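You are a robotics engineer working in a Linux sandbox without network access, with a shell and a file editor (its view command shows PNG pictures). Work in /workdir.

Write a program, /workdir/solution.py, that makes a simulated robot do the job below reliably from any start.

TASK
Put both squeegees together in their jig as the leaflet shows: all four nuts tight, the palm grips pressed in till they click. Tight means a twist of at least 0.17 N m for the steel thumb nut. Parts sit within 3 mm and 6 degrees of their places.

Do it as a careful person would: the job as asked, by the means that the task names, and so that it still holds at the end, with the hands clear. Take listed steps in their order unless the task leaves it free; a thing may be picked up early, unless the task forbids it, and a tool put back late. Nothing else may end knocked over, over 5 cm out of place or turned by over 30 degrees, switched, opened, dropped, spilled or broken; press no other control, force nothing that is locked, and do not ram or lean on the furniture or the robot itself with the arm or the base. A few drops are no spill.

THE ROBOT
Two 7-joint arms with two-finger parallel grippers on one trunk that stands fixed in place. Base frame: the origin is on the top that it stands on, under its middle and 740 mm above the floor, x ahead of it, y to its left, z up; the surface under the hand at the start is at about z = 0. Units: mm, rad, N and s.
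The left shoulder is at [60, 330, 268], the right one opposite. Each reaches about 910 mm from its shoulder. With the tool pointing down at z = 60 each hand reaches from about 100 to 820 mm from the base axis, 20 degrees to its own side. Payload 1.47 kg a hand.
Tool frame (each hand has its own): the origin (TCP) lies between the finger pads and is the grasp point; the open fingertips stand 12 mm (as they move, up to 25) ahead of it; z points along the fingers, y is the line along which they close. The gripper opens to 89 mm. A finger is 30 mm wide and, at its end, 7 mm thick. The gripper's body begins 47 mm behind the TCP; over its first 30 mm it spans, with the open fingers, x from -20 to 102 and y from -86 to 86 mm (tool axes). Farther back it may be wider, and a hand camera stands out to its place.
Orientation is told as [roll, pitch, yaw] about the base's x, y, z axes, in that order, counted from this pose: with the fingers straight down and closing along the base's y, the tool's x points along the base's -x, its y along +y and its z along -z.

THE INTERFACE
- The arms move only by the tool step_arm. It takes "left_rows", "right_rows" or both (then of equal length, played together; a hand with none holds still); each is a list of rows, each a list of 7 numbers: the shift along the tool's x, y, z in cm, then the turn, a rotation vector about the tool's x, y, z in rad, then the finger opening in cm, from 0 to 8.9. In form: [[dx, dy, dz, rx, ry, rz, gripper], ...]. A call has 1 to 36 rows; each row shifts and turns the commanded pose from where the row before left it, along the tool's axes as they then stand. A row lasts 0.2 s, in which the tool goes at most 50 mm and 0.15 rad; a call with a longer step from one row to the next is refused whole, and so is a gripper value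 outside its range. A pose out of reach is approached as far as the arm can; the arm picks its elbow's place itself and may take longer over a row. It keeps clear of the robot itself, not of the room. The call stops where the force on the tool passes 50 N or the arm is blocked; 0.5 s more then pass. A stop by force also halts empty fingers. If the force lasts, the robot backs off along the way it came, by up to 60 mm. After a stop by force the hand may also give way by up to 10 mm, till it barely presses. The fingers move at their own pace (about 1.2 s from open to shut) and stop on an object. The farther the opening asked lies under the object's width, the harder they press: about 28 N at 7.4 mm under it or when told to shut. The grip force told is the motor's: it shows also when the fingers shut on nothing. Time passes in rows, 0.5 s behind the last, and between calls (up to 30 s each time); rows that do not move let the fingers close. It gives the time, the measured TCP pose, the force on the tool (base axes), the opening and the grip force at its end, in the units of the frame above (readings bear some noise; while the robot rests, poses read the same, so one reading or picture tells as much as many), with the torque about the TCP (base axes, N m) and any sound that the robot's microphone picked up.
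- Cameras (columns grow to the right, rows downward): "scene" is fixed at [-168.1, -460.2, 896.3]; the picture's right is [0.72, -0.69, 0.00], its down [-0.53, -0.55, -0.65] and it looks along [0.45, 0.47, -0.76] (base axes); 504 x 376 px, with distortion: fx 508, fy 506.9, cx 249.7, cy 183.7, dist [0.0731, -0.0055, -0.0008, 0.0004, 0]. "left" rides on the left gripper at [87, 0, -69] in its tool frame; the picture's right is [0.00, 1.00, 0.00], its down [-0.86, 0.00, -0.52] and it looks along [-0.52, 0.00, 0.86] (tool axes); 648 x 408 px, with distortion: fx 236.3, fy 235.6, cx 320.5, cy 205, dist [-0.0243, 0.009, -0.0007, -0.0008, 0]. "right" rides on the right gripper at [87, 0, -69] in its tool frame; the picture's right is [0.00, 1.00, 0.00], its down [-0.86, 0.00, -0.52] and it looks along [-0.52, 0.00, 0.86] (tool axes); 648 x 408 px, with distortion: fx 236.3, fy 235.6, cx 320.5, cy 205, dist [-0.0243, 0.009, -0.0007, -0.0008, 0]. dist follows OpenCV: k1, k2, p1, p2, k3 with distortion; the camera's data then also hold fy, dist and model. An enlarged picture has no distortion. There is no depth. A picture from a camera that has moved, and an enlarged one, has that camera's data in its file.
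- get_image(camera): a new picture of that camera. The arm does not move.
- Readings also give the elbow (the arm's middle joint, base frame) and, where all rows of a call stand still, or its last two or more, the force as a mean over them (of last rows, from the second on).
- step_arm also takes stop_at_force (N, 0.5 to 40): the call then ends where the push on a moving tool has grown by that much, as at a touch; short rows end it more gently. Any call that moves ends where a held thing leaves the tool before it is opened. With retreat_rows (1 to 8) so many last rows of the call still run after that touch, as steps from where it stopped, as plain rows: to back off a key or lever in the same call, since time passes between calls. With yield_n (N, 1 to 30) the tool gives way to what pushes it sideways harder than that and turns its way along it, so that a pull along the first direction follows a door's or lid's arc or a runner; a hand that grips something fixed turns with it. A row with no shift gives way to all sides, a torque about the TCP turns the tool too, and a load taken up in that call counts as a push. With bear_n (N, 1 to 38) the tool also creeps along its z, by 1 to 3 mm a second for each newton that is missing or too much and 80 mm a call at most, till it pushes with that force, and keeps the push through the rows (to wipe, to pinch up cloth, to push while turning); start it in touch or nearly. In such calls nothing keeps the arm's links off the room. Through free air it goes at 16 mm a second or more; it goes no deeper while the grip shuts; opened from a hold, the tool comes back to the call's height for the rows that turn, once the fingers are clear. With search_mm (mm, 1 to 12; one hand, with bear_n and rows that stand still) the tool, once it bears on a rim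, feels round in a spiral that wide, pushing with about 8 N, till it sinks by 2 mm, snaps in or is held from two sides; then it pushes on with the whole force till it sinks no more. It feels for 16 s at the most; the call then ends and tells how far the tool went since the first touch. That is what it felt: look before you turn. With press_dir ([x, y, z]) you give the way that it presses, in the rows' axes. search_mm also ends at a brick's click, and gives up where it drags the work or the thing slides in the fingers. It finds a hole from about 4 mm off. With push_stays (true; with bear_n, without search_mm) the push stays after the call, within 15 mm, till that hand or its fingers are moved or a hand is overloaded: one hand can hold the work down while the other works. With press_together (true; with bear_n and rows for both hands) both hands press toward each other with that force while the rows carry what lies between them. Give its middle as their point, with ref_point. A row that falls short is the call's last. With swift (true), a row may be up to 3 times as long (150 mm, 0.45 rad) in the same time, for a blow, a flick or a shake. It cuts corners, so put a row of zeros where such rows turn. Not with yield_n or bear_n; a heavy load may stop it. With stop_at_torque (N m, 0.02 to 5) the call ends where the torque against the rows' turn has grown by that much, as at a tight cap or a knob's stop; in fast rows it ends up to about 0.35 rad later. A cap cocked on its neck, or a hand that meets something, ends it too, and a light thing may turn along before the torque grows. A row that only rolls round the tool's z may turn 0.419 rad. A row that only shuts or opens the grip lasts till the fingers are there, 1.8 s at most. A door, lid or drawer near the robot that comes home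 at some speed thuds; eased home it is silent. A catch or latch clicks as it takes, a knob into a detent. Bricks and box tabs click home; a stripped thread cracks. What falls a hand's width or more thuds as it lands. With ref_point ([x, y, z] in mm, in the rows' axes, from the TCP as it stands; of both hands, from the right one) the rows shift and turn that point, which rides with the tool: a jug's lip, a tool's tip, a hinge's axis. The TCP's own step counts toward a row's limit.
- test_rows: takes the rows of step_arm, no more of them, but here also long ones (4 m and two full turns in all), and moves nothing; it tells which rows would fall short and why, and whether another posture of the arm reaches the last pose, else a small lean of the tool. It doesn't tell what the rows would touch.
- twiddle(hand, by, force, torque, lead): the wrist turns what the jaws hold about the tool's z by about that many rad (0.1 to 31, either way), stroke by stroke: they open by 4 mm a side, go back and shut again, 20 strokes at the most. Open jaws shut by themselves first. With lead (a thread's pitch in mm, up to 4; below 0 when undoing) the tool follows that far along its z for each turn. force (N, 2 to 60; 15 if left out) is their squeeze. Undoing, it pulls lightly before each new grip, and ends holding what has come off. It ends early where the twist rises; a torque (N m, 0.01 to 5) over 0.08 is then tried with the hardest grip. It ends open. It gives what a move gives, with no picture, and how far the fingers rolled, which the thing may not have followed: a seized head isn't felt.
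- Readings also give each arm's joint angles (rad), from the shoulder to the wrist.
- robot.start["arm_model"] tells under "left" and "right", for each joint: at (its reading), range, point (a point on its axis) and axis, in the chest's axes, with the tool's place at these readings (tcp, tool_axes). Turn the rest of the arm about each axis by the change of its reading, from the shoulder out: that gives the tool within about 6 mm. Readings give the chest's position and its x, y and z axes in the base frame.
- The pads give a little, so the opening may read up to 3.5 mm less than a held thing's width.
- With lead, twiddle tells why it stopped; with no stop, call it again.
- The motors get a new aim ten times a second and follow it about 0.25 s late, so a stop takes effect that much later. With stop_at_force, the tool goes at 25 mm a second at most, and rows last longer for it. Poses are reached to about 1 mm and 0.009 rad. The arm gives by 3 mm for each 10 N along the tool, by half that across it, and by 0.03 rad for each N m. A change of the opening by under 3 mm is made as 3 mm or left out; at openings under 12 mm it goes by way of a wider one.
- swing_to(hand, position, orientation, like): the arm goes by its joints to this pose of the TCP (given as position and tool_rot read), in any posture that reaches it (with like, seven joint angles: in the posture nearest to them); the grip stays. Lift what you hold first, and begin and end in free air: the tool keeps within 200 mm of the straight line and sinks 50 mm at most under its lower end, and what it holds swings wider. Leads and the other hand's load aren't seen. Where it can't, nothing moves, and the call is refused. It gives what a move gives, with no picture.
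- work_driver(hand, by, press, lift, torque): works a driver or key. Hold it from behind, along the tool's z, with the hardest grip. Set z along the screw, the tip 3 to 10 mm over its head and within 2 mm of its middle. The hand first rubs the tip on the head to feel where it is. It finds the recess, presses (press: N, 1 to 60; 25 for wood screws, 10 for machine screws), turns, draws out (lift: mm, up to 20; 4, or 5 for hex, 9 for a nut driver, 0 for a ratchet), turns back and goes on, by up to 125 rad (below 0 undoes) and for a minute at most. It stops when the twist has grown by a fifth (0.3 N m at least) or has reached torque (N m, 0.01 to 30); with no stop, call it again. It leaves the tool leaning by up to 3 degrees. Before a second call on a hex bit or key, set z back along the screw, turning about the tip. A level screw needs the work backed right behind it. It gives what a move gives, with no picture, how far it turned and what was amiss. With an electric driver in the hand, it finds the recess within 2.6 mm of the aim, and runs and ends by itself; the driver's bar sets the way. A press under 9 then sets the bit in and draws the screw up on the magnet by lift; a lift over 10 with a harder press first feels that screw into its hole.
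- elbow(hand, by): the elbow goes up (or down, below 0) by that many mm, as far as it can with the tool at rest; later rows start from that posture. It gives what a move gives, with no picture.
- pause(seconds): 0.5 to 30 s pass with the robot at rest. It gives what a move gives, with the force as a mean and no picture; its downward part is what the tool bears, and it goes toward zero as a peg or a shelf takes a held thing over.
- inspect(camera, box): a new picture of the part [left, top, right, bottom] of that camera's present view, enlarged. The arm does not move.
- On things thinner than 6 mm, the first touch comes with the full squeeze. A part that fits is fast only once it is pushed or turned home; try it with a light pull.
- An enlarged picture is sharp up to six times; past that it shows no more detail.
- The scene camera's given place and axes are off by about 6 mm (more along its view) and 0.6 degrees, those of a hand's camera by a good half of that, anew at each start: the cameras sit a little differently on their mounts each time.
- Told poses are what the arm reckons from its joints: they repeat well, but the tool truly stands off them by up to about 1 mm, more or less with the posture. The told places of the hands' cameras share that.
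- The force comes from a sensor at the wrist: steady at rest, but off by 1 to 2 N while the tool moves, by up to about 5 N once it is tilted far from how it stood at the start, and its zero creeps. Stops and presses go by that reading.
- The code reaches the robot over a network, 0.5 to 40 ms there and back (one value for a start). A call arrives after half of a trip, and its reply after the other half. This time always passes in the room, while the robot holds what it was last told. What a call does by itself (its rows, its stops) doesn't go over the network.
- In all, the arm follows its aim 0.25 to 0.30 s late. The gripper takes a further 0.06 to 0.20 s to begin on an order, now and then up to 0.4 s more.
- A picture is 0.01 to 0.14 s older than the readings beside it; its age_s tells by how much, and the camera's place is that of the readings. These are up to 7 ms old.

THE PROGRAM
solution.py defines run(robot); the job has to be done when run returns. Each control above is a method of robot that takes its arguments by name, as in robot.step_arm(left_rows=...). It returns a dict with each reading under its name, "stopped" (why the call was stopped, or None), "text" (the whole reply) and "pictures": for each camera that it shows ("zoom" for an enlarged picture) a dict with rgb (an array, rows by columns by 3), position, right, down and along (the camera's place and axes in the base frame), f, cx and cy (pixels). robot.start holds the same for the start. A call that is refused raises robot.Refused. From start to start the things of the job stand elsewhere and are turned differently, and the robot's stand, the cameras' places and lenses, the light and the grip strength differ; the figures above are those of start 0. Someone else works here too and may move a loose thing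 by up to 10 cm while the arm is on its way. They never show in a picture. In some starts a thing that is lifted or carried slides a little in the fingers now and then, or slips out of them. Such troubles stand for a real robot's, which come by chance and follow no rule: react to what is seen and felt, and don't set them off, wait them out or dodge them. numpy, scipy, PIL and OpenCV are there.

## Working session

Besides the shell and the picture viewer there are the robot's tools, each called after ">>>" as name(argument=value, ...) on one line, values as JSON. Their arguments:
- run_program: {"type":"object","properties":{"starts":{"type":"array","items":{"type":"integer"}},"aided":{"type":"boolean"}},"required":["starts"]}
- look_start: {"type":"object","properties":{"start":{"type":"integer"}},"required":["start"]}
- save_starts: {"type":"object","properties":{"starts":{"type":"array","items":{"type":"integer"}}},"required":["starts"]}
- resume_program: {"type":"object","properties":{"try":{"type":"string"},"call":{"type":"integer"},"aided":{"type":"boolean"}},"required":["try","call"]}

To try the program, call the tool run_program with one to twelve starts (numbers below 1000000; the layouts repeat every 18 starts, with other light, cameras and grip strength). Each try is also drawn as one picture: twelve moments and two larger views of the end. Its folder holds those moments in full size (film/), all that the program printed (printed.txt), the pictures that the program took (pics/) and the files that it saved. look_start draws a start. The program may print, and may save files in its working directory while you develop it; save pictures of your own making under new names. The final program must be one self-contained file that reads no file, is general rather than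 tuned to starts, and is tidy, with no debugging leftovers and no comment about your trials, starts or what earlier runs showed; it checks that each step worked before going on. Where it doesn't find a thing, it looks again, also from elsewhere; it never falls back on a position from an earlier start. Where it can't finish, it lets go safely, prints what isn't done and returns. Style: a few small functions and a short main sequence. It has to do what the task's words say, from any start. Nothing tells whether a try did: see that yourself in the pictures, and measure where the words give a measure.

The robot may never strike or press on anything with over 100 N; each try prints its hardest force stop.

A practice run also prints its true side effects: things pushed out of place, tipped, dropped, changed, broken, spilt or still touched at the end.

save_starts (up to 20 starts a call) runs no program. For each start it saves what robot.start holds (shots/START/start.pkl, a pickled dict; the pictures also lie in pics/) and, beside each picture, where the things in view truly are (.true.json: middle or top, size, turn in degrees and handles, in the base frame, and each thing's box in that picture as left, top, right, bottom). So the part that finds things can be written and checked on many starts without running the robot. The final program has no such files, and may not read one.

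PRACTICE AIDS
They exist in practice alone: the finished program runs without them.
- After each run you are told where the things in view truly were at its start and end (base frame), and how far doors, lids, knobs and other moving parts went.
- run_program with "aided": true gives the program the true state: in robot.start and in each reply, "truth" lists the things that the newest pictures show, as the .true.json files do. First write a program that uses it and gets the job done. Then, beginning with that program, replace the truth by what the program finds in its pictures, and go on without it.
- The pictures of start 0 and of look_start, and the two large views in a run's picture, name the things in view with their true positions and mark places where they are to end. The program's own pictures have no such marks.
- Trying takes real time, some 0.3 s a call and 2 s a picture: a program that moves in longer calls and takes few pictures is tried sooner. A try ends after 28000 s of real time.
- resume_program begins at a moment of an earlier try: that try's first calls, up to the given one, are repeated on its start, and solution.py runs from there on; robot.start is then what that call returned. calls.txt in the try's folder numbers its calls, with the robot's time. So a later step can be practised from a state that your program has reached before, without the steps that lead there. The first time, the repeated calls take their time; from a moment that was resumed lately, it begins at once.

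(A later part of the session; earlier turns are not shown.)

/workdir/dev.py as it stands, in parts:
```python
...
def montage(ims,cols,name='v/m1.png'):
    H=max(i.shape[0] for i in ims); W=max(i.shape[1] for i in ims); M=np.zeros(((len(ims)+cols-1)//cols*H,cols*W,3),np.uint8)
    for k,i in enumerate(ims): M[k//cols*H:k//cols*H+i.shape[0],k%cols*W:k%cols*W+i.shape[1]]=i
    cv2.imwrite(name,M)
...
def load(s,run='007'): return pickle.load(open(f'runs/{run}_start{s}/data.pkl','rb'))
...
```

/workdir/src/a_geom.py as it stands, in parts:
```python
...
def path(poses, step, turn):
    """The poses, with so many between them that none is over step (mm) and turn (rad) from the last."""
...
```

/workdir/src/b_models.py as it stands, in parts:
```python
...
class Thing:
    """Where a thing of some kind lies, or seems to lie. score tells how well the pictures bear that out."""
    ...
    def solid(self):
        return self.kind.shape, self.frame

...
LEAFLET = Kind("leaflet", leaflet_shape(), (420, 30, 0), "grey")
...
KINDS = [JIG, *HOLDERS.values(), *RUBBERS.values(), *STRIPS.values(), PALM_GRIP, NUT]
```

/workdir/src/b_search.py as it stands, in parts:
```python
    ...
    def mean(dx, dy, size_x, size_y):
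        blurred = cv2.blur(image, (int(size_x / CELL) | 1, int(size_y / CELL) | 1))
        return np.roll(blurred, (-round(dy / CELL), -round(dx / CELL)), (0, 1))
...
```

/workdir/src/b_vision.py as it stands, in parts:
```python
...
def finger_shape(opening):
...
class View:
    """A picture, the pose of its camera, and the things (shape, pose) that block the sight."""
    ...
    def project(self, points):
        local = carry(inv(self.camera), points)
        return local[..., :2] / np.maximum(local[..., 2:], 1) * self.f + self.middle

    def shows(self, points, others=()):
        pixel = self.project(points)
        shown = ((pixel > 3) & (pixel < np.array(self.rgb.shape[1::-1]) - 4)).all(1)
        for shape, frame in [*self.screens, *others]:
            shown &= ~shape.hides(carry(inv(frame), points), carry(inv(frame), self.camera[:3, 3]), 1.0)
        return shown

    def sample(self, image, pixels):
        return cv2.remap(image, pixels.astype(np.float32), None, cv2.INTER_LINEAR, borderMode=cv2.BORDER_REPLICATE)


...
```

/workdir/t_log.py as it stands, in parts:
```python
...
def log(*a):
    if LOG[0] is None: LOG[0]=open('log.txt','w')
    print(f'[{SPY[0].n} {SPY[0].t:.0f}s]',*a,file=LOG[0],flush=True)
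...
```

```bash
cd /workdir; for s in 180 181 182 183 185 187 188 192 194 195 196 197; do tail -1 runs/017_start$s/log.txt | cut -c1-260; done; echo; cut -c1-220 runs/017_start180/log.txt | head -50; echo; cut -c1-220 runs/017_start188/log.txt
```

```text
[215 304s] END {'step_arm': 90, 'test_rows': 64, 'inspect': 61} {'step_arm': 201, 'test_rows': 47, 'inspect': 45} real 466s cpu 57
[683 1605s] END {'step_arm': 347, 'test_rows': 192, 'inspect': 126, 'twiddle': 18} {'step_arm': 883, 'test_rows': 97, 'inspect': 92, 'twiddle': 1173} real 2449s cpu 97
[1059 1945s] END {'step_arm': 482, 'test_rows': 358, 'inspect': 207, 'twiddle': 12} {'step_arm': 1124, 'test_rows': 207, 'inspect': 130, 'twiddle': 929} real 2687s cpu 242
[370 544s] END {'step_arm': 159, 'test_rows': 117, 'inspect': 94} {'step_arm': 393, 'test_rows': 88, 'inspect': 69} real 739s cpu 103
[928 1974s] END {'step_arm': 492, 'test_rows': 242, 'inspect': 178, 'twiddle': 16} {'step_arm': 1463, 'test_rows': 111, 'inspect': 118, 'twiddle': 1238} real 3141s cpu 122
[942 1785s] END {'step_arm': 413, 'test_rows': 371, 'inspect': 141, 'twiddle': 17} {'step_arm': 968, 'test_rows': 172, 'inspect': 109, 'twiddle': 1294} real 2748s cpu 99
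[207 344s] END {'step_arm': 76, 'test_rows': 74, 'inspect': 57} {'step_arm': 211, 'test_rows': 54, 'inspect': 42} real 467s cpu 66
[318 478s] END {'step_arm': 143, 'test_rows': 97, 'inspect': 78} {'step_arm': 371, 'test_rows': 74, 'inspect': 57} real 690s cpu 84
[927 1801s] END {'step_arm': 429, 'test_rows': 319, 'inspect': 163, 'twiddle': 16} {'step_arm': 1061, 'test_rows': 154, 'inspect': 109, 'twiddle': 1163} real 2706s cpu 116
[799 1608s] END {'step_arm': 376, 'test_rows': 250, 'inspect': 159, 'twiddle': 14} {'step_arm': 915, 'test_rows': 165, 'inspect': 116, 'twiddle': 848} real 2335s cpu 171
[733 1673s] END {'step_arm': 371, 'test_rows': 210, 'inspect': 132, 'twiddle': 20} {'step_arm': 939, 'test_rows': 92, 'inspect': 98, 'twiddle': 1241} real 2540s cpu 87
[834 1810s] END {'step_arm': 439, 'test_rows': 219, 'inspect': 164, 'twiddle': 12} {'step_arm': 1061, 'test_rows': 190, 'inspect': 109, 'twiddle': 903} real 2625s cpu 246

[36 45s] survey ['[580. -50.   0.] y-89.3'] jig 0.82; short ho 0.75 0.42; long hol 0.79 0.37; orange r 0.88; green ru 0.94; short cl 0.95 0.45; long cla 0.90 0.36; palm gri 0.82 0.81 0.45; thumb nu 0.97 0.96 0.96 0.78 0.
[56 87s] calib 6 [-0.2  2.6 -4. ]r[-0.2 -0.1 -0. ] [389.  274.9  14.2] y90.0 0.44
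[76 115s] calib 6 [-2.  -1.4 -2.6]r[-0.  -0.1  0. ] [ 389.2 -314.9   14.7] y90.1 0.46
[104 147s] survey ['[580. -48.   0.] y-89.3'] jig 0.97; short ho 0.82 0.43; long hol 0.79 0.40; orange r 0.93; green ru 0.98; short cl 0.99 0.45; long cla 0.99 0.36; palm gri 0.94 0.92 0.46; thumb nu 0.97 0.95 0.94 0.93 
[104 147s] FIND jig
[109 165s] examine jig [368. -20.  18.] 0.97 right -> [370.1 -19.5  -0.6] y-90.0 sc 0.56 
[109 165s] FIND long holder
[116 181s] examine long holder [512. 350.  24.] 0.79 left -> [513.1 351.5   7.2] y69.1 sc 0.76 
[118 181s]  plan left cost 0.0+0.3+0.3 from [499.1 356.8  39.2] y-110.9 to [453.9 -19.6  54.4] y90.0 seat calls 2
[122 188s]   last look [0.1 0.4 0.1]r[-0.   0.   0.1] sc 0.78
[126 197s]   picked: w 44.8 hold off [ 0.6 -0.2 -0.1]r[-0.  -0.1 -0.2]
[133 205s]   sight [ 0.5  0.2 -0. ]r[-0.   0.  -0.1] sc 0.64 load sc 0.86
[141 215s]    lowered True over goal 3.0 part vs seat [0.3 1.1 0. ]r[-0.  0.  0.]
[149 224s]   check True [-0.1  0.5 -0.3]r[-0.1  0.1  0.1] sc 0.76 
[149 224s] FIND short holder
[156 235s] examine short holder [ 488. -314.   24.] 0.82 right -> [ 487.8 -315.3    7.8] y-90.0 sc 0.76 
[158 235s]  plan right cost 0.0+0.6+0.1 from [ 502.8 -315.3   39.8] y-90.0 to [332.1 -20.   54.4] y-90.1 seat calls 2
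[162 242s]   last look 0.3
[162 242s] TROUBLE the short holder is no longer where it was at [ 502.7 -315.3   84.6] y-90.1 lean[0.  0.2]
[163 244s] FIND short holder
[168 250s] examine short holder [ 488. -315.   25.] 0.99 right -> None
[178 259s] examine short holder [ 505. -244.   24.] 0.93 right -> [ 502.8 -245.8    7.8] y-90.0 sc 0.73 
[178 259s] TROUBLE no arm can take the short holder to its place at [ 480.7 -300.9  136.3] y-169.0 lean[-0.1 -0.2]
[178 259s] FIND short holder
[183 264s] examine short holder [ 503. -246.   25.] 0.99 right -> [ 503.  -245.7    7.7] y-90.0 sc 0.74 
[183 264s] TROUBLE no arm can take the short holder to its place at [ 480.  -302.4  135.6] y-169.3
[183 264s] FIND short holder
[188 270s] examine short holder [ 503. -246.   25.] 0.99 right -> [ 503.1 -245.6    7.7] y-90.0 sc 0.75 
[188 270s] TROUBLE no arm can take the short holder to its place at [ 479.7 -302.7  136.3] y-169.2
[188 270s] FIND short holder
[193 276s] examine short holder [ 503. -246.   25.] 0.99 right -> [ 503.2 -245.5    7.4] y-89.9 sc 0.72 
[193 276s] TROUBLE no arm can take the short holder to its place at [ 480.5 -302.6  136.1] y-169.2
[193 276s] FIND short holder
[198 282s] examine short holder [ 503. -246.   24.] 0.99 right -> [ 502.9 -245.6    7.4] y-90.0 sc 0.74 
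[198 282s] TROUBLE no arm can take the short holder to its place at [ 480.6 -301.9  135.4] y-169.1 lean[0.  0.4]
[198 282s] FIND short holder
[203 288s] examine short holder [ 503. -246.   24.] 0.99 right -> [ 503.2 -245.8    7.4] y-90.0 sc 0.74 
[203 288s] TROUBLE no arm can take the short holder to its place at [ 480.  -301.4  135.9] y-169.1
[203 288s] FIND short holder
[208 293s] examine short holder [ 503. -246.   24.] 0.99 right -> [ 503.2 -245.6    7.4] y-90.0 sc 0.74 
[208 293s] TROUBLE no arm can take the short holder to its place at [ 479.4 -303.   135.7] y-169.1
[208 293s] FIND short holder
[213 299s] examine short holder [ 503. -246.   24.] 0.99 right -> [ 503.1 -245.7    7.4] y-90.0 sc 0.73 
[213 299s] TROUBLE no arm can take the short holder to its place at [ 479.8 -301.8  135.9] y-169.1
[215 304s] END {'step_arm': 90, 'test_rows': 64, 'inspect': 61} {'step_arm': 201, 'test_rows': 47, 'inspect': 45} real 466s cpu 57

[36 45s] survey ['[526. -70.   0.] y-89.3'] jig 0.67; short ho 0.83 0.41; long hol 0.73; orange r ; green ru 0.89; short cl 0.90 0.60; long cla 0.83 0.37; palm gri 0.91 0.88 0.45; thumb nu 0.96 0.78 0.65 0.60 0.60
[61 100s] calib 6 [-0.9  1.2  4.5]r[ 0.1 -0.3 -0.2] [ 339.6 -365.    15. ] y90.1 0.5
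[89 133s] survey ['[524. -68.   0.] y-89.3'] jig 0.71; short ho 0.87 0.41; long hol 0.77 0.37; orange r ; green ru 0.98; short cl 0.99 0.62; long cla 0.87 0.37; palm gri 0.91 0.89 0.48; thumb nu 0.96 0.92 0.73 0.67 0.60
[120 186s] survey ['[526. -66.   0.] y-89.3'] jig 0.71; short ho 0.89 0.43; long hol 0.80 0.37; orange r 0.45; green ru 0.99; short cl 0.95 0.53; long cla 0.84 0.39; palm gri 0.92 0.91 0.46; thumb nu 0.91 0.58 0.58 0.54 
[169 260s] survey ['[524. -66.   0.] y-91.4'] jig 0.70; short ho 0.87 0.42; long hol 0.79 0.38; orange r ; green ru 0.92; short cl 0.89 0.64; long cla 0.91 0.42; palm gri 0.93 0.84 0.47; thumb nu 0.94 0.91 0.73 0.66 0.60
[200 314s] survey ['[526. -68.   0.] y-89.3'] jig 0.71; short ho 0.87 0.41; long hol 0.78 0.36; orange r ; green ru 0.98; short cl 0.98 0.63; long cla 0.88 0.39; palm gri 0.92 0.89 0.48; thumb nu 0.96 0.92 0.71 0.66 0.59
[207 344s] END {'step_arm': 76, 'test_rows': 74, 'inspect': 57} {'step_arm': 211, 'test_rows': 54, 'inspect': 42} real 467s cpu 66
```

```bash
cd /workdir && grep -h -E "calib" runs/017_start*/log.txt | cut -c1-150; for s in 183 192; do echo == $s; grep -A30 "FIND orange" runs/017_start$s/log.txt | cut -c1-250;  grep survey runs/017_start$s/log.txt | head -2 | cut -c1-330; done
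```

```text
[56 87s] calib 6 [-0.2  2.6 -4. ]r[-0.2 -0.1 -0. ] [389.  274.9  14.2] y90.0 0.44
[76 115s] calib 6 [-2.  -1.4 -2.6]r[-0.  -0.1  0. ] [ 389.2 -314.9   14.7] y90.1 0.46
[56 86s] calib 6 [ 4.  -0.3  1.6]r[0.1 0.5 0.1] [389.  475.4  15.3] y89.9 0.49
[76 113s] calib 6 [ 0.6  1.2 -6.2]r[-0.3  0.1  0. ] [ 389.2 -115.    15. ] y90.0 0.44
[56 87s] calib 6 [-1.4  1.1 -2.7]r[-0.2  0.1  0.1] [388.7 175.   14.6] y89.9 0.58
[76 115s] calib 6 [2.4 4.8 2.8]r[-0.2  0.  -0. ] [ 389.2 -415.    14.5] y90.1 0.49
[54 84s] calib 6 [-0.4 -1.4 -2.1]r[-0.   0.1  0. ] [ 388.5 -414.5   14.7] y89.9 0.49
[130 198s] calib 6 [ 0.7 -3.1 -1.3]r[-0.1  0.1 -0. ] [380.7 169.2  15. ] y88.9 0.6
[56 87s] calib 6 [-0.9 -0.1 -5.6]r[-0.1  0.  -0. ] [389.3 175.2  14.5] y90.1 0.52
[76 115s] calib 6 [-4.3 -1.9 -1.6]r[-0.1 -0.1 -0. ] [ 389.7 -415.6   12.9] y89.6 0.5
[56 88s] calib 6 [ 0.8 -0.8 -0.7]r[-0.3  0.2  0. ] [339.2 224.8  14.9] y89.7 0.56
[76 116s] calib 6 [-2.3  1.3 -4.3]r[-0.  -0.1  0.1] [ 338.7 -365.    15. ] y90.1 0.5
[61 100s] calib 6 [-0.9  1.2  4.5]r[ 0.1 -0.3 -0.2] [ 339.6 -365.    15. ] y90.1 0.5
[56 88s] calib 6 [-1.6 -0.5  4.8]r[-0.3 -0.1 -0. ] [339.1  34.9  14.7] y89.6 0.47
[76 116s] calib 6 [0.7 1.  0.3]r[ 0.1  0.2 -0. ] [339.3  34.9  14.7] y89.9 0.45
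[56 88s] calib 6 [-0.4  1.   0.6]r[-0.   0.2  0.1] [389.9 275.4  14.2] y90.2 0.46
[76 116s] calib 6 [-0.8  0.6  0.9]r[ 0.1 -0.  -0. ] [ 389.1 -314.9   15.5] y90.2 0.47
[56 88s] calib 6 [-0.5 -0.7  3.2]r[ 0.1 -0.1  0.1] [339.7 225.1  13.9] y90.4 0.49
[76 116s] calib 6 [0.9 1.2 0.9]r[0.  0.  0.2] [ 338.9 -364.4   14.5] y90.1 0.41
[56 86s] calib 6 [-2.4  0.  -1.1]r[ 0.1 -0.2 -0.1] [389.5 574.9  15. ] y89.9 0.67
[76 115s] calib 6 [ 4.  -2.9 -3.4]r[-0.1 -0.1  0. ] [389.1 -15.1  15.1] y90.1 0.48
[56 89s] calib 6 [0.5 0.6 2.5]r[0.2 0.  0.1] [389.3 274.9  14.8] y89.9 0.49
[76 117s] calib 6 [-2.4  4.  -3.7]r[-0.1  0.3  0.2] [ 389.  -314.8   14.7] y89.7 0.41
== 183
[284 414s] FIND orange rubber
[312 445s] survey ['[ 576.1 -122.     0. ] y-89.3'] jig ; short ho 0.42; long hol 0.39; orange r ; green ru ; short cl 0.99 0.49; long cla 0.98 0.52; palm gri 0.94 0.81 0.46; thumb nu 0.95 0.93 0.90 0.88 0.64
[340 488s] survey ['[ 576.1 -122.     0. ] y-89.3'] jig ; short ho 0.42; long hol 0.40; orange r ; green ru ; short cl 1.00 0.50; long cla 0.98 0.53; palm gri 0.94 0.81 0.46; thumb nu 0.93 0.93 0.91 0.89 0.63
[368 529s] survey ['[ 574.1 -120.     0. ] y-89.3'] jig ; short ho 0.43 0.36; long hol 0.40; orange r ; green ru ; short cl 0.98 0.46; long cla 0.95 0.43; palm gri 0.91 0.69 0.45; thumb nu 0.91 0.87 0.84 0.82 0.68
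[370 544s] END {'step_arm': 159, 'test_rows': 117, 'inspect': 94} {'step_arm': 393, 'test_rows': 88, 'inspect': 69} real 739s cpu 103
[36 46s] survey ['[ 572. -120.    0.] y-89.3'] jig 0.81; short ho 0.78 0.42; long hol 0.73 0.39; orange r ; green ru 0.99; short cl 0.99 0.48; long cla 0.97 0.53; palm gri 0.93 0.81 0.46; thumb nu 0.97 0.97 0.95 0.88 0.62
[82 116s] survey ['[ 574. -120.    0.] y-89.3'] jig 0.82; short ho 0.74 0.42; long hol 0.71 0.39; orange r ; green ru 0.99; short cl 0.99 0.48; long cla 0.98 0.53; palm gri 0.93 0.80 0.45; thumb nu 0.95 0.94 0.93 0.89 0.65
== 192
[234 349s] FIND orange rubber
[260 377s] survey ['[528.4 321.7   0. ] y-89.3'] jig ; short ho 0.42; long hol 0.41; orange r 0.42; green ru ; short cl 0.95 0.45; long cla 0.96 0.49; palm gri 0.90 0.56 0.45; thumb nu 0.94 0.91 0.88 0.67 0.62
[288 419s] survey ['[530.4 321.7   0. ] y-89.3'] jig ; short ho 0.41; long hol 0.41; orange r ; green ru ; short cl 0.97 0.49; long cla 0.98 0.44; palm gri 0.92 0.45 0.45; thumb nu 0.98 0.96 0.96 0.92 0.70
[316 463s] survey ['[530.4 321.7   0. ] y-89.3'] jig ; short ho 0.40 0.39; long hol 0.40; orange r ; green ru ; short cl 0.99 0.57; long cla 0.99 0.45; palm gri 0.98 0.66 0.45; thumb nu 0.98 0.97 0.96 0.96 0.70
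[318 478s] END {'step_arm': 143, 'test_rows': 97, 'inspect': 78} {'step_arm': 371, 'test_rows': 74, 'inspect': 57} real 690s cpu 84
[36 46s] survey ['[534. 320.   0.] y-89.3'] jig 0.92; short ho 0.82 0.43; long hol 0.84 0.40; orange r 0.86; green ru 0.86; short cl 0.92 0.44; long cla 0.97 0.52; palm gri 0.91 0.73 0.45; thumb nu 0.98 0.96 0.92 0.80 0.55
[104 150s] survey ['[530. 322.   0.] y-89.3'] jig 0.81; short ho 0.91 0.43; long hol 0.86 0.40; orange r 0.41; green ru 1.00; short cl 0.98 0.45; long cla 0.99 0.46; palm gri 0.98 0.68 0.45; thumb nu 0.98 0.97 0.97 0.96 0.61
```

```bash
cd /workdir && cat dev.py hv.py mont.py; ls runs/017_start188/pics | head -30; ls runs/017_start188 | head -30
```

```text
import pickle,glob
for f in ('a_geom','b_vision','b_models','b_search','c_arm','d_cell','e_plan','f_main'): exec(open(f'/workdir/src/{f}.py').read())
np.set_printoptions(precision=2,suppress=True,linewidth=170)
def mkview(e,err=np.eye(4)):
    tool=camera_frame(e['pic'])@inv(e['mount'])
    return View(e['pic'],e['tool']@e['mount']@err,[(finger_shape(e['width']),tool)])
def overlay(view,items,scale=1):
    im=cv2.resize(view.rgb[:,:,::-1].copy(),None,fx=scale,fy=scale,interpolation=cv2.INTER_CUBIC)
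    for shape,frame in items:
        p,t,w=shape.seen_from(carry(inv(frame),view.camera[:3,3])); p=carry(frame,p); ok=view.shows(p)
        for u,v in (view.project(p[ok])+0.5)*scale-0.5: cv2.circle(im,(int(u*16),int(v*16)),12,(0,0,255),-1,cv2.LINE_AA,4)
    return im
def montage(ims,cols,name='v/m1.png'):
    H=max(i.shape[0] for i in ims); W=max(i.shape[1] for i in ims); M=np.zeros(((len(ims)+cols-1)//cols*H,cols*W,3),np.uint8)
    for k,i in enumerate(ims): M[k//cols*H:k//cols*H+i.shape[0],k%cols*W:k%cols*W+i.shape[1]]=i
    cv2.imwrite(name,M)
def true_frame(t):
    return flat([*t['centre'][:2],t['foot_top_z'][0]],np.radians(t['yaw']))
def show(T):
    l,y=lean_and_yaw(T[:3,:3]); return f"{T[:3,3]} yaw {np.degrees(y):.2f} lean {np.degrees(l[:2])}"
def calibrate_dev(shape,frame,views,verbose=False):
    err=np.eye(4)
    own=[fit(shape,frame,[v],reach=12,play=(6,0.01))[0] for v in views]
    from scipy.optimize import least_squares
    corners=np.array(list(itertools.product(*shape.boxes[0].T)))
    def res(x):
        E=pose(x[:3],spin(x[3:6])); T=nudged(frame,np.r_[x[6:8],0,0,0,x[8]])
        return np.r_[np.concatenate([(carry(v.told@E@inv(v.camera)@o,corners)-carry(T,corners)).ravel() for v,o in zip(views,own)]),x[3:6]*200]
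    x=least_squares(res,np.zeros(9),loss='soft_l1',x_scale=[1,1,1,.01,.01,.01,1,1,.01]).x
    err=pose(x[:3],spin(x[3:6])); frame=nudged(frame,np.r_[x[6:8],0,0,0,x[8]])
    if verbose: print('  coarse',x[:3],np.degrees(x[3:6]))
    for width in (2,1.5,1,0.7,0.5,0.4,0.3,0.3):
        for v in views: v.camera=v.told@err
        points,slopes,weights,strength,owner=gather(shape,frame,views,2*width+1,())
        offset,clear=crests(strength,2*width+1,width)
        cams=np.array([v.camera for v in views])[owner]; across=slopes[:,:3]
        Jc=-np.hstack([np.einsum('ni,nij->nj',a,cams[:,:3,:3]) for a in(across,np.cross(points-cams[:,:3,3],across))])
        J=np.hstack([Jc,slopes]); trust=weights*clear/(1+(offset/width)**2)**2
        K=np.diag(np.array([4,4,4,.005,.005,.005,30,30,0.003,.00002,.00002,1])**-2.)*4
        step=np.linalg.solve((J.T*trust)@J+K,J.T@(trust*offset)-K@np.r_[err[:3,3],turn_of(err),np.zeros(6)])
        err=err@pose(step[:3],spin(step[3:6])); frame=nudged(frame,step[6:])
    for v in views: v.camera=v.told@err
    return err,frame
def load(s,run='007'): return pickle.load(open(f'runs/{run}_start{s}/data.pkl','rb'))
def calibs(D,verbose=False):
    out={}
    for side in('left','right'):
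        es=[e for e in D['data'] if e['side']==side and e['tag'].startswith('calib')]
        t=[t for t in D['truth'] if t['name']==es[0]['tag'][6:]][0]
        shape=plate_shape(t['size'][0],48,9,9); views=[mkview(e) for e in es]
        err,frame=calibrate_dev(shape,true_frame(t),views,verbose); out[side]=err
        if verbose:
            print(side,err[:3,3],np.degrees(turn_of(err)),'part',show(frame),t['centre'])
            for v in views:
                T,sc=fit(shape,frame,[v],reach=1,play=(3,0.02)); d=inv(frame)@T; print('     ',d[:3,3],np.degrees(turn_of(d)),round(sc,2))
    return out

def kind_for(name):
    size='long' if 'long' in name or 'green' in name else 'short'
    for key,K in (('holder',HOLDERS),('strip',STRIPS),('rubber',RUBBERS)):
        if key in name: return K[size]
    return {'squeegee jig':JIG,'steel thumb nut':NUT,'palm grip':PALM_GRIP}.get(name)
from dev import *
import json,os,re
def zooms(run):
    calls=[int(l.split()[0]) for l in open(f'runs/{run}/calls.txt') if l.split()[-1]=='inspect']
    files=sorted(glob.glob(f'runs/{run}/pics/*zoom.json'),key=lambda f:int(os.path.basename(f).split('_')[0]))
    return dict(zip(calls[::-1],files[::-1]))
def state(run,call):
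    fs=sorted(glob.glob(f'runs/{run}/state*.pkl')); f=([f for f in fs if int(f[-8:-4])<=call] or fs)[-1]
    return pickle.load(open(f,'rb'))
def views_at(run,call,side,n=2,width=None):
    Z=zooms(run); a=state(run,call)['arms'][side=='right']; out=[]
    for c in sorted(c for c in Z if c<=call)[-n:]:
        p=json.load(open(Z[c])); p['rgb']=cv2.imread(Z[c][:-4]+'png')[:,:,::-1].copy()
        tool=camera_frame(p)@inv(a['told_mount'])
        out.append(View(p,camera_frame(p)@a['mount_error'] if 'mount_error' in a else tool@a['mount'],[(finger_shape(width or max(a['opening'],0)),tool)]))
    return out
ALL=KINDS+[LEAFLET]
def things(rows): return [Thing(ALL[k],f,s) for k,f,s in rows]
import cv2, numpy as np, sys
out,cols=sys.argv[1],int(sys.argv[2])
I=[cv2.imread(f) for f in sys.argv[3:]]
H=max(i.shape[0] for i in I); W=max(i.shape[1] for i in I)
rows=(len(I)+cols-1)//cols
M=np.zeros((rows*H,cols*W,3),np.uint8)
for k,i in enumerate(I):
    M[k//cols*H:k//cols*H+i.shape[0],k%cols*W:k%cols*W+i.shape[1]]=i
    cv2.putText(M,sys.argv[3+k].split('/')[-1][:-4],(k%cols*W+4,k//cols*H+14),0,0.5,(0,255,255),1)
cv2.imwrite(out,M)
000_left.json
000_left.png
000_right.json
000_right.png
000_scene.json
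000_scene.png
015_zoom.json
015_zoom.png
019_zoom.json
019_zoom.png
022_zoom.json
022_zoom.png
026_zoom.json
026_zoom.png
032_zoom.json
032_zoom.png
035_zoom.json
035_zoom.png
039_zoom.json
039_zoom.png
042_zoom.json
042_zoom.png
049_zoom.json
049_zoom.png
056_zoom.json
056_zoom.png
059_zoom.json
059_zoom.png
063_zoom.json
063_zoom.png
calls.txt
film
film.png
first.pkl
log.txt
pics
printed.txt
solution.py
views.pkl
```

```bash
cd /workdir && cat > hv.py <<'E'
from dev import *
import json,os,re
ALL=KINDS+[LEAFLET]
def zooms(run):
    calls=[int(l.split()[0]) for l in open(f'runs/{run}/calls.txt') if l.split()[-1]=='inspect']
    files=sorted(glob.glob(f'runs/{run}/pics/*zoom.json'),key=lambda f:int(os.path.basename(f).split('_')[0]))
    return dict(zip(calls[::-1],files[::-1]))
def state(run,call):
    fs=sorted(glob.glob(f'runs/{run}/state*.pkl')); f=([f for f in fs if int(f[-8:-4])<=call] or fs)[-1]
    return pickle.load(open(f,'rb'))
_c={}
def info(run):
    if run not in _c: _c[run]=zooms(run),pickle.load(open(f'runs/{run}/views.pkl','rb'))
    return _c[run]
def view_at(run,c):
    Z,V=info(run); p=json.load(open(Z[c])); p['rgb']=cv2.imread(Z[c][:-4]+'png')[:,:,::-1].copy(); a=V[c]
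    v=View(p,a['tool']@a['mount'],[(finger_shape(a['width']),a['tool'])]); v.side=a['side']; v.call=c; v.tool=a['tool']
    if a['load']: v.load=Thing(ALL[a['load'][0]],a['tool']@a['load'][1]); v.screens.append(v.load.solid())
    return v
def views_at(run,call,n=2,after=0):
    return [view_at(run,c) for c in sorted(c for c in info(run)[1] if after<c<=call)[-n:]]
def things(rows): return [Thing(ALL[k],f,s) for k,f,s in rows]
def loglines(run,word): return [(int(l[1:].split()[0]),l.rstrip()) for l in open(f'runs/{run}/log.txt') if word in l]
def survey_views(run,k):
    L=[c for c,_ in loglines(run,'] survey')]; vs=views_at(run,L[k],8)
    return [v for v in vs if v.tool[2,3]>300 and v.rgb.shape[1]>0]
def bgr(v): return v.rgb[:,:,::-1].copy()
E
cat > t1.py <<'E'
from hv import *
ims=[]
for run in ('017_start183','017_start188','017_start192'):
    vs=survey_views(run,1); print([ (v.call,v.side) for v in vs])
    for v in vs[:4]:
        ims.append(cv2.resize(bgr(v),None,fx=.62,fy=.62,interpolation=cv2.INTER_AREA))
montage(ims,4)
E
python t1.py; head -20 runs/017_start188/calls.txt
```

```text
[(59, 'left'), (62, 'left'), (65, 'left'), (68, 'left'), (73, 'right'), (76, 'right'), (79, 'right'), (82, 'right')]
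[(66, 'left'), (69, 'left'), (72, 'left'), (75, 'left'), (80, 'right'), (83, 'right'), (86, 'right'), (89, 'right')]
[(81, 'left'), (84, 'left'), (87, 'left'), (90, 'left'), (95, 'right'), (98, 'right'), (101, 'right'), (104, 'right')]
1 1.4 s step_arm
2 3.0 s step_arm
3 3.0 s test_rows
4 9.3 s step_arm
5 9.4 s test_rows
6 11.1 s step_arm
7 11.2 s test_rows
8 17.5 s step_arm
9 17.5 s test_rows
10 19.3 s step_arm
11 19.3 s test_rows
12 21.1 s step_arm
13 21.1 s inspect
14 21.1 s test_rows
15 23.5 s step_arm
16 23.5 s inspect
17 23.6 s test_rows
18 27.7 s step_arm
19 27.7 s inspect
20 27.8 s test_rows
```

View /workdir/v/m1.png

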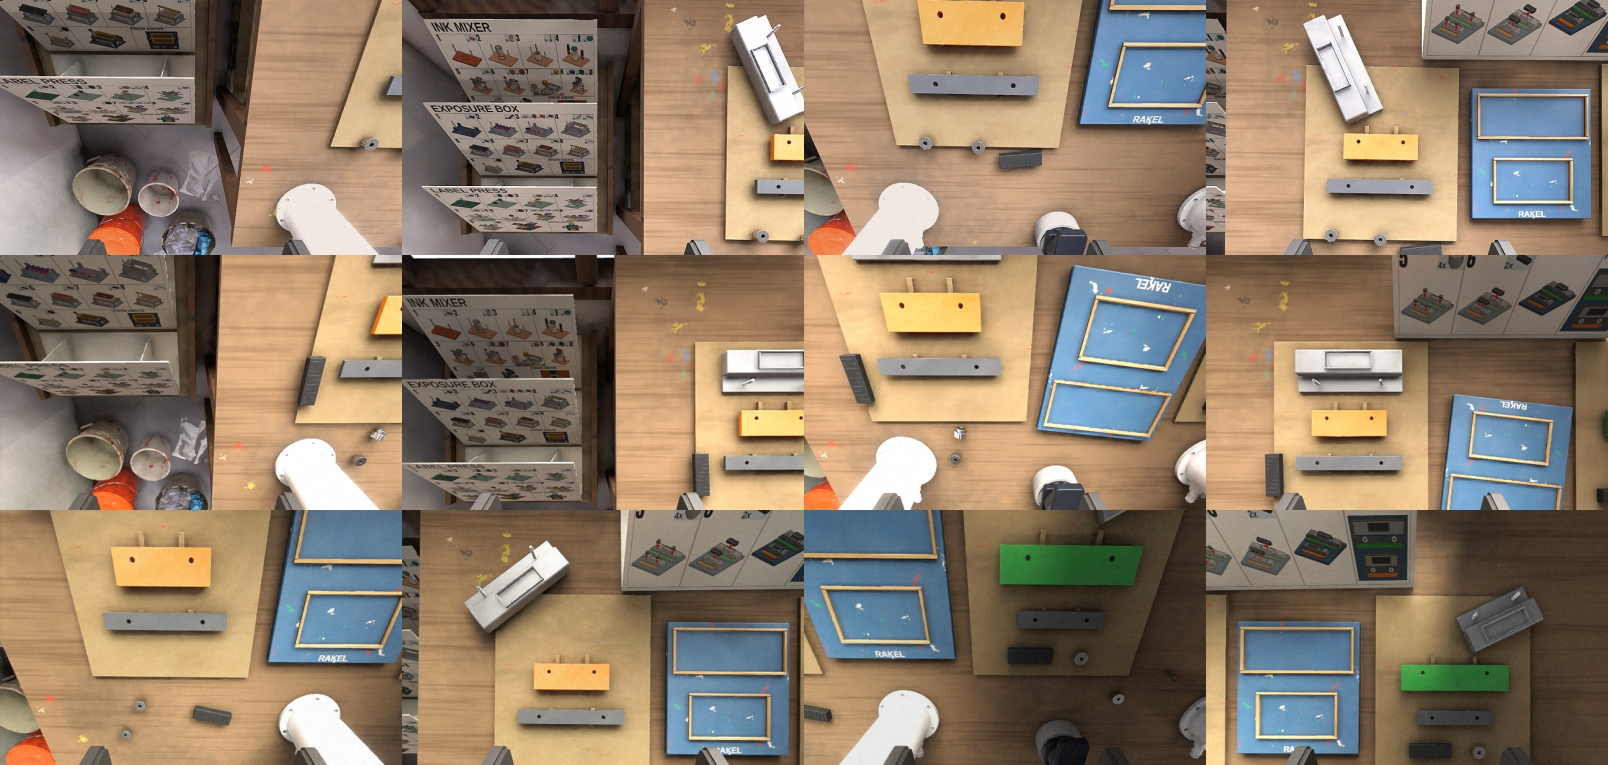

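```bash
cd /workdir && ls shots | head -30; cat show_truth.py; cat > t1.py <<'E'
from hv import *
P={180:(389,275),181:(389,475),182:(389,175),183:(381,169),185:(389,175),187:(339,225),188:(339,225),192:(339,625),194:(389,275),195:(339,225),196:(389,575),197:(389,275)}
for s,(x,y) in P.items():
    run=f'017_start{s}'
    for v in survey_views(run,0):
        pts=np.array([[x-10,y+d,24] for d in(-20,0,20)]); b=np.array([[x+d,y+e,8] for d in (-10,10) for e in(-100,100)])
        if v.shows(pts).all():
            im=cv2.GaussianBlur(v.rgb.astype(np.float32),(0,0),2)
            c=v.sample(im,v.project(pts)[None])[0].mean(0); ok=v.shows(b); d=v.sample(im,v.project(b[ok])[None])[0].mean(0)
            t=np.array([[x-200,y+e,0] for e in(-100,-50,0,50,100)]); ok=v.shows(t); e=np.median(v.sample(im,v.project(t[ok])[None])[0],0) if ok.any() else np.zeros(3)
            f=lambda c:(np.log((c[2]+8)/(c[0]+8)),np.log((c[1]+8)/np.sqrt((c[0]+8)*(c[2]+8))))
            print(s,v.call,v.side,c.round(),d.round(),e.round(),np.array([*f(c),*f(d),*f(e)]))
E
python t1.py
```

```text
0
1
10
11
12
13
14
15
16
17
2
3
4
5
6
7
8
9
import json,sys,glob,pickle
short={'green squeegee rubber':'green','leaflet':'leaf','long clamp strip':'Lstrip','long squeegee holder':'Lhold','orange squeegee rubber':'orange','palm grip':'grip','short clamp strip':'Sstrip','short squeegee holder':'Shold','squeegee jig':'jig','squeegees parts board':'board','steel thumb nut':'nut'}
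for s in map(int,sys.argv[1:]):
    T={}
    for c in ('scene','left','right'):
        for t in json.load(open(f'shots/{s}/pics/000_{c}.true.json'))['things']:
            T[(t['name'],tuple(t['centre']))]=t
    st=pickle.load(open(f'shots/{s}/start.pkl','rb'))
    r=lambda v:[int(round(x)) for x in v]
    print('start',s,'L',r(st['left_position']),'R',r(st['right_position']),'cam',r(st['pictures']['scene']['position']))
    print('  '+'; '.join(f"{short.get(T[k]['name'],T[k]['name'])} {','.join(map(str,r(T[k]['centre'])))} y{T[k]['yaw']:.0f}"+(f" TILT{T[k]['tilt']}" if T[k]['tilt'] else '') for k in sorted(T)))
180 16 left [214. 122.  30.] [141. 119.  84.] [111.  87.  65.] [-1.77  0.35 -0.48  0.08 -0.49  0.03]
180 19 left [240. 139.  32.] [154. 131.  93.] [122.  98.  75.] [-1.84  0.39 -0.47  0.08 -0.45  0.03]
180 22 left [234. 135.  35.] [150. 127.  90.] [115.  92.  69.] [-1.74  0.35 -0.48  0.08 -0.47  0.03]
181 13 left [230. 161.  76.] [162. 143. 115.] [136. 113.  94.] [-1.04  0.18 -0.32  0.05 -0.34  0.  ]
181 16 left [254. 192. 110.] [187. 167. 134.] [156. 130. 110.] [-0.8   0.13 -0.32  0.05 -0.33 -0.  ]
181 22 left [237. 170.  82.] [171. 153. 123.] [140. 121. 103.] [-1.    0.18 -0.32  0.05 -0.29  0.01]
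182 19 left [255. 209. 116.] [218. 190. 141.] [186. 154. 116.] [-0.75  0.18 -0.41  0.07 -0.44  0.04]
182 22 left [255. 211. 120.] [216. 188. 140.] [185. 153. 115.] [-0.72  0.18 -0.42  0.07 -0.45  0.04]
182 36 right [254. 224. 125.] [236. 205. 152.] [207. 171. 135.] [-0.67  0.22 -0.42  0.07 -0.41  0.02]
183 19 left [254. 211. 119.] [223. 188. 144.] [156. 125. 101.] [-0.72  0.18 -0.42  0.04 -0.4  -0.  ]
183 22 left [252. 204. 121.] [210. 176. 135.] [145. 115.  98.] [-0.7   0.15 -0.42  0.04 -0.37 -0.03]
183 36 right [255. 211. 126.] [214. 177. 134.] [159. 125.  98.] [-0.67  0.15 -0.45  0.04 -0.46  0.  ]
185 19 left [255. 196.  96.] [203. 174. 124.] [176. 146. 107.] [-0.93  0.21 -0.47  0.09 -0.47  0.06]
185 22 left [255. 196.  98.] [203. 174. 124.] [175. 144. 105.] [-0.9   0.2  -0.47  0.09 -0.48  0.06]
185 36 right [236. 174.  85.] [168. 143. 101.] [155. 127.  93.] [-0.96  0.19 -0.48  0.09 -0.48  0.06]
187 16 left [254. 175.  82.] [182. 153. 108.] [0. 0. 0.] [-1.07  0.17 -0.49  0.08  0.    0.  ]
187 19 left [254. 170.  64.] [184. 155. 110.] [175. 140. 103.] [-1.29  0.26 -0.49  0.08 -0.5   0.04]
187 22 left [254. 172.  67.] [183. 154. 109.] [0. 0. 0.] [-1.25  0.25 -0.49  0.08  0.    0.  ]
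188 16 left [254. 250. 164.] [254. 222. 161.] [0. 0. 0.] [-0.42  0.2  -0.44  0.09  0.    0.  ]
188 19 left [254. 209. 116.] [222. 182. 131.] [196. 154. 119.] [-0.75  0.19 -0.5   0.06 -0.48  0.01]
188 22 left [254. 209. 118.] [223. 183. 132.] [0. 0. 0.] [-0.73  0.18 -0.5   0.06  0.    0.  ]
192 13 left [245. 176.  86.] [185. 154. 107.] [182. 144. 103.] [-0.99  0.18 -0.52  0.08 -0.54  0.05]
192 16 left [254. 198. 105.] [205. 170. 119.] [0. 0. 0.] [-0.84  0.18 -0.52  0.08  0.    0.  ]
194 16 left [254. 166.  49.] [182. 157. 113.] [150. 122.  93.] [-1.53  0.36 -0.45  0.08 -0.45  0.03]
194 19 left [250. 151.  43.] [163. 140. 100.] [141. 114.  85.] [-1.63  0.33 -0.46  0.08 -0.47  0.03]
194 22 left [254. 166.  48.] [178. 153. 111.] [155. 126.  95.] [-1.54  0.36 -0.45  0.08 -0.46  0.03]
195 16 left [228. 129.  41.] [138. 116.  90.] [0. 0. 0.] [-1.57  0.24 -0.4   0.04  0.    0.  ]
195 19 left [209. 116.  33.] [131. 109.  83.] [116.  92.  76.] [-1.67  0.28 -0.43  0.04 -0.39 -0.02]
195 22 left [227. 127.  35.] [140. 116.  89.] [0. 0. 0.] [-1.71  0.3  -0.43  0.04  0.    0.  ]
196 13 left [243. 150.  55.] [160. 132.  94.] [150. 116.  85.] [-1.38  0.23 -0.5   0.07 -0.53  0.02]
196 16 left [251. 161.  68.] [172. 142. 101.] [159. 124.  92.] [-1.23  0.19 -0.5   0.07 -0.51  0.02]
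197 16 left [254. 223. 146.] [236. 204. 159.] [200. 165. 130.] [-0.53  0.14 -0.38  0.05 -0.41  0.02]
197 19 left [246. 184.  97.] [202. 174. 134.] [177. 145. 117.] [-0.89  0.16 -0.39  0.05 -0.39  0.01]
197 22 left [236. 179.  97.] [194. 168. 129.] [166. 137. 109.] [-0.84  0.15 -0.39  0.05 -0.4   0.02]
```

```bash
cd /workdir && awk '/FIND thumb nut/{f=1} f' runs/017_start182/log.txt | grep -v -E "twisted|twiddle" | cut -c1-235 | head -150
```

```text
[472 668s] FIND thumb nut
[477 674s] examine thumb nut [ 268. -578.   16.] 0.97 right -> [ 266.1 -568.5   10.8] y-90.1 lean[90.  -0.2] sc 0.81 
[479 674s]  plan right cost 4.8+0.1+0.0 from [ 266.1 -587.8   30.6] y89.9 lean[20.1 -0.1] to [376.1 162.3  41.8] y-120.0 lean[ 42.2 -24.4] ASIDE calls 2
[483 683s]   last look [ 0.  -0.1 -0.8]r[-1. -0. -0.] sc 0.87
[487 691s]   picked: w 22.8 hold off [-0.5 -0.3  0. ]r[-0.1  0.1 -0. ]
[491 702s]    lowered True over goal 13.8 z 36.0
[493 705s] FIND thumb nut
[498 710s] examine thumb nut [382. 175.  19.] 2.0 right -> [380.4 171.8   7.5] y32.0 sc 0.88 
[502 719s]  plan left cost 0.0+0.0+0.0 from [380.4 171.8  41.2] y152.0 to [294.2 -77.7  85.2] y120.2 seat calls 4
[506 724s]   last look [-0.5  0.3  0. ]r[0. 0. 0.] sc 0.9
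[513 736s]   picked: w 22.8 hold off [ 0.4 -0.1 -0.5]r[0.2 0.1 0.2]
[516 738s]      ~ step_arm {} | stopped in row 4 (left hand): the held thing left the tool
[516 738s]   sight failed 0.9
[516 738s] TROUBLE the thumb nut slipped out of the fingers at [356.1  79.7 107.7] y137.7 lean[0.5 0.1]
[517 739s] FIND thumb nut
[522 743s] examine thumb nut [357.  80.  19.] 2.0 left -> None
[532 755s] examine thumb nut [362. 187.  16.] 0.98 left -> [360.9 186.1  25.3] y-38.2 INV sc 0.74 
[536 771s]  plan right cost 9.7+0.0+0.0 from [355.9 179.8  37.7] y-128.2 lean[ 38.3 -30.1] to [ 409.8 -414.    42.8] y180.0 lean[ 0.  20.1] ASIDE calls 4
[540 779s]   last look [ 0.4 -0.3 -0. ]r[-0.  0.  0.] sc 0.95
[547 791s]   picked: w 23.2 hold off [-1.   0.1 -0.5]r[ 0.1 -0.3  0. ]
[551 800s]    lowered True over goal 14.8 part vs seat [-343.9   76.2  -15.8]r[-57.4  99.5  39.1]
[553 804s] FIND thumb nut
[558 808s] examine thumb nut [ 393. -413.   23.] 2.0 right -> None
[568 830s] examine thumb nut [ 408. -412.   16.] 0.95 right -> None
[579 849s] examine thumb nut [108. 186.  16.] 0.92 right -> [107.3 187.8   0. ] y-143.0 sc 0.80 
[601 861s]  plan left cost 3.0+0.7+0.0 from [107.1 188.7  35.2] y97.0 lean[17.1  2.1] to [383.2 176.5  48.9] y150.0 lean[ 8.6 14.9] ASIDE calls 22
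[605 867s]   last look [-0.6 -0.2  0. ]r[0. 0. 0.] sc 0.88
[609 875s]   picked: w 23.2 hold off [ 0.3 -0.  -0.1]r[-0.2  0.   0. ]
[613 883s]    lowered True over goal 14.3 part vs seat [ 174.8 -205.1  -33.5]r[ 0.1 -0.4 29.8]
[615 885s] FIND thumb nut
[620 889s] examine thumb nut [384. 176.  17.] 2.0 left -> [383.1 176.4   7.8] y-28.5 sc 0.90 
[622 889s]  plan left cost 0.0+0.0+0.0 from [383.1 176.4  41.5] y151.5 to [294.2 -77.7  85.2] y120.2 seat calls 2
[626 896s]   last look [-0.4 -0.3  0. ]r[ 0.  0. -0.] sc 0.92
[633 908s]   picked: w 23.2 hold off [ 0.1 -0.7 -0.5]r[ 0.1 -0.4 -0.4]
[637 911s]    in hand [0.1 0.7 0. ] [ 0. -0.  0.] 0.84 
[640 913s]   sight [0.5 0.3 0.1]r[-0.   0.  -0.3] sc 0.78 load sc 0.87
[648 923s]    lowered True over goal 12.2 part vs seat [-0.8  0.4  9.2]r[-0.  -0.  -0.1]
[649 931s]      ~ step_arm {'bear_n': 10, 'search_mm': 4} | the left went: [-2.8, 1.2, 0.0] / stopped in row 5 (left hand): SANK
[649 931s]    pressed dz -3.1 part vs seat [1.  2.  6.1]r[-0.6  0.8  0.6]
[662 1106s]   check True [ 0.2 -1.3 -0.1]r[-0.2  0.1  1.4] sc 0.85 
[662 1106s] FIND thumb nut
[671 1117s] examine thumb nut [ 254. -428.   16.] 0.91 right -> [ 255.5 -426.3    8. ] y7.9 sc 0.87 
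[685 1117s]  plan right cost 3.0+0.2+0.0 from [ 254.6 -426.4   43.2] y-172.1 lean[-2.3 17. ] to [ 389.1 -414.    48.9] y180.0 lean[ 0.  17.2] ASIDE calls 14
[689 1125s]   last look [-0.1 -0.2  0. ]r[ 0.  0. -0.] sc 0.91
[695 1136s]   picked: w 22.8 hold off [-1.3  0.6  0.8]r[0.2 0.1 0.3]
[699 1142s]    lowered True over goal 21.5 part vs seat [-339.4   84.1  -26.4]r[-0.3  0.1 60.3]
[701 1144s] FIND thumb nut
[706 1148s] examine thumb nut [ 391. -414.   24.] 2.0 right -> [ 390.4 -413.3    8.4] y-36.7 sc 0.86 
[708 1148s]  plan right cost 0.0+0.0+0.0 from [ 390.4 -413.3   42. ] y173.3 to [ 416.3 -179.9   85.3] y-150.1 seat calls 2
[712 1167s]   last look [-0.3 -0.3 -0. ]r[ 0.  0. -0.] sc 0.83
[716 1175s]   picked: w 23.2 hold off [-0.4 -0.3 -0.4]r[-0.1  0.2  0. ]
[723 1180s]   sight [-0.8  0.4 -0.1]r[ 0.  -0.   0.2] sc 0.8 load sc 0.8
[728 1186s]    lowered True over goal 9.8 part vs seat [ 0.  -0.2  6.8]r[0.1 0.1 0.1]
[744 1370s]   check True [ 0.3 -1.1  0.1]r[-0.2 -0.  -0.8] sc 0.88 
[744 1370s] FIND thumb nut
[761 1379s] examine thumb nut [196. 300.  16.] 0.89 left -> [205.8 298.4  12. ] y177.2 lean[ -4.4 -89.9] sc 0.73 
[779 1398s]  plan left cost 30.3+1.3+0.0 from [200.3 298.7  30.4] y177.2 lean[0.5 9.7] to [389.7 172.7  43.5] y150.0 lean[4.9 8.4] ASIDE calls 18
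[783 1402s]   last look [ 0.  -0.  -0.3]r[-1.2  0.  -0. ] sc 0.84
[786 1409s]    lowered True over goal 4.2 z 34.6
[786 1409s] TROUBLE something is in the way of the fingers at the thumb nut at [200.7 299.   34.6] y178.2 lean[0.1 9.9]
[787 1410s] FIND thumb nut
[802 1422s] examine thumb nut [197. 299.  12.] 0.99 left -> [205.  298.6  10.9] y176.2 lean[ -6.  -89.8] sc 0.77 
[820 1440s]  plan left cost 31.2+0.6+0.0 from [197.4 299.1  30.7] y176.2 lean[ 1.3 20. ] to [387.8 173.8  45. ] y150.0 lean[10.  17.4] ASIDE calls 18
[823 1444s]   last look [-0.   0.3 -0.1]r[-2.4  0.   0. ] sc 0.87
[830 1456s]   picked: w 22.8 hold off [-0.3 -0.   0. ]r[ 0.1 -0.1 -0.1]
[834 1464s]    lowered True over goal 13.6 part vs seat [-156.4 -313.   -22.8]r[ 46.8  80.9 -46.6]
[836 1466s] FIND thumb nut
[841 1470s] examine thumb nut [387. 175.  19.] 2.0 left -> [395.8 169.8  19.8] y149.9 lean[-45.1 -77.9] sc 0.80 
[845 1487s]  plan right cost 4.8+1.3+0.0 from [379.1 179.4  39.6] y-30.1 lean[-10.1 -17.4] to [376.1 162.3  41.8] y-120.0 lean[ 42.2 -24.4] ASIDE calls 4
[849 1494s]   last look [-0.  -0.5 -0.2]r[-2. -0. -0.] sc 0.87
[853 1502s]    lowered True over goal 3.5 z 43.1
[853 1502s] TROUBLE something is in the way of the fingers at the thumb nut at [379.3 180.5  43.1] y-28.3 lean[ -9.1 -17.8]
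[854 1503s] FIND thumb nut
[859 1510s] examine thumb nut [388. 174.  20.] 0.99 right -> [396.2 170.1  20.7] y150.7 lean[-44.  -78.5] sc 0.81 
[861 1510s]  plan right cost 5.4+1.3+0.1 from [380.1 179.2  39. ] y-29.3 lean[-4.8 -8.5] to [371.3 168.6  40.7] y-150.0 lean[ 29.5 -51.1] ASIDE calls 2
[864 1518s]   last look [-0.   0.5  0.6]r[-0. -0. -0.] sc 0.85
[868 1526s]   picked: w 22.8 hold off [ 0.2 -2.   3.4]r[ 0.8 -0.2 -0.2]
[872 1536s]    lowered True over goal 14.9 part vs seat [-146.1 -324.1  -29.9]r[-32.8   0.  176.8]
[874 1538s] FIND thumb nut
[879 1543s] examine thumb nut [384. 176.  20.] 2.0 right -> [382.  172.8   8.2] y105.4 sc 0.83 
[883 1553s]  plan left cost 0.0+0.0+0.1 from [382.  172.8  41.9] y165.4 to [416.7 -59.1  85.2] y120.1 seat calls 4
[887 1558s]   last look [-0.5  0.6  0. ]r[ 0.  0. -0.] sc 0.89
[891 1566s]   picked: w 23.5 hold off [-0.2  0.2 -0.2]r[-0.3 -0.1 -0.1]
[898 1571s]   sight [ 0.7 -0.9  0. ]r[-0.   0.  -0.6] sc 0.79 load sc 0.84
[906 1581s]    lowered True over goal 9.6 part vs seat [-0.2  0.4  6.6]r[-0.1  0.1  0.3]
[919 1760s]   check True [ 0.1 -0.4 -0.1]r[-0.1  0.   0.3] sc 0.84 
[919 1760s] FIND thumb nut
[926 1766s] examine thumb nut [ 252. -124.   16.] 0.63 left -> None
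[952 1796s] survey ['[ 574.3 -121.7    0. ] y-89.3'] jig ; short ho ; long hol ; orange r ; green ru ; short cl ; long cla ; palm gri 0.99 0.91 0.38; thumb nu 0.64 0.56 0.55 0.55 0.55
[957 1809s] examine thumb nut [ 250. -132.   16.] 0.64 right -> None
[959 1814s] examine thumb nut [ 558. -252.   16.] 0.56 left -> None
[966 1820s] examine thumb nut [ 250. -378.   16.] 0.55 right -> None
[971 1825s] examine thumb nut [ 250. -316.   16.] 0.55 right -> None
[999 1855s] survey ['[ 574.3 -121.7    0. ] y-89.3'] jig ; short ho ; long hol ; orange r ; green ru ; short cl 0.38; long cla 0.36; palm gri 0.94 0.83; thumb nu 0.60 0.56 0.56 0.52 0.51
[1001 1869s] examine thumb nut [ 560. -266.   16.] 0.6 left -> None
[1005 1872s] examine thumb nut [ 560. -244.   16.] 0.56 left -> None
[1007 1874s] examine thumb nut [ 560. -288.   16.] 0.56 right -> None
[1012 1881s] examine thumb nut [ 250. -134.   16.] 0.52 right -> None
[1040 1912s] survey ['[ 572.3 -119.7    0. ] y-91.4'] jig ; short ho ; long hol ; orange r ; green ru ; short cl 0.36; long cla ; palm gri 0.92 0.90 0.42; thumb nu 0.61 0.59 0.58 0.58 0.58
[1045 1925s] examine thumb nut [ 250. -134.   16.] 0.61 right -> None
[1047 1929s] examine thumb nut [ 558. -268.   16.] 0.59 left -> None
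[1052 1936s] examine thumb nut [212.  54.  16.] 0.58 left -> None
[1057 1940s] examine thumb nut [272.  60.  16.] 0.58 left -> None
```

```bash
cd /workdir && ls runs/017_start182/*.jpg | tr '\n' ' '; python mont.py v/m1.png 1 runs/017_start182/o0522*.jpg runs/017_start182/o0558*.jpg runs/017_start182/o0568*.jpg
```

```text
runs/017_start182/o0136_held.jpg runs/017_start182/o0168_held.jpg runs/017_start182/o0189_examine.jpg runs/017_start182/o0265_examine.jpg runs/017_start182/o0298_examine.jpg runs/017_start182/o0498_examine.jpg runs/017_start182/o0516_sight.jpg runs/017_start182/o0522_examine.jpg runs/017_start182/o0558_examine.jpg runs/017_start182/o0568_examine.jpg runs/017_start182/o0620_examine.jpg runs/017_start182/o0706_examine.jpg runs/017_start182/o0802_examine.jpg runs/017_start182/o0841_examine.jpg runs/017_start182/o0859_examine.jpg runs/017_start182/o0879_examine.jpg runs/017_start182/o0926_examine.jpg runs/017_start182/o0957_examine.jpg runs/017_start182/o0959_examine.jpg runs/017_start182/o0966_examine.jpg runs/017_start182/o0971_examine.jpg runs/017_start182/o1001_examine.jpg runs/017_start182/o1005_examine.jpg runs/017_start182/o1007_examine.jpg runs/017_start182/o1012_examine.jpg runs/017_start182/o1045_examine.jpg runs/017_start182/o1047_examine.jpg runs/017_start182/o1052_examine.jpg runs/017_start182/o1057_examine.jpg 
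```

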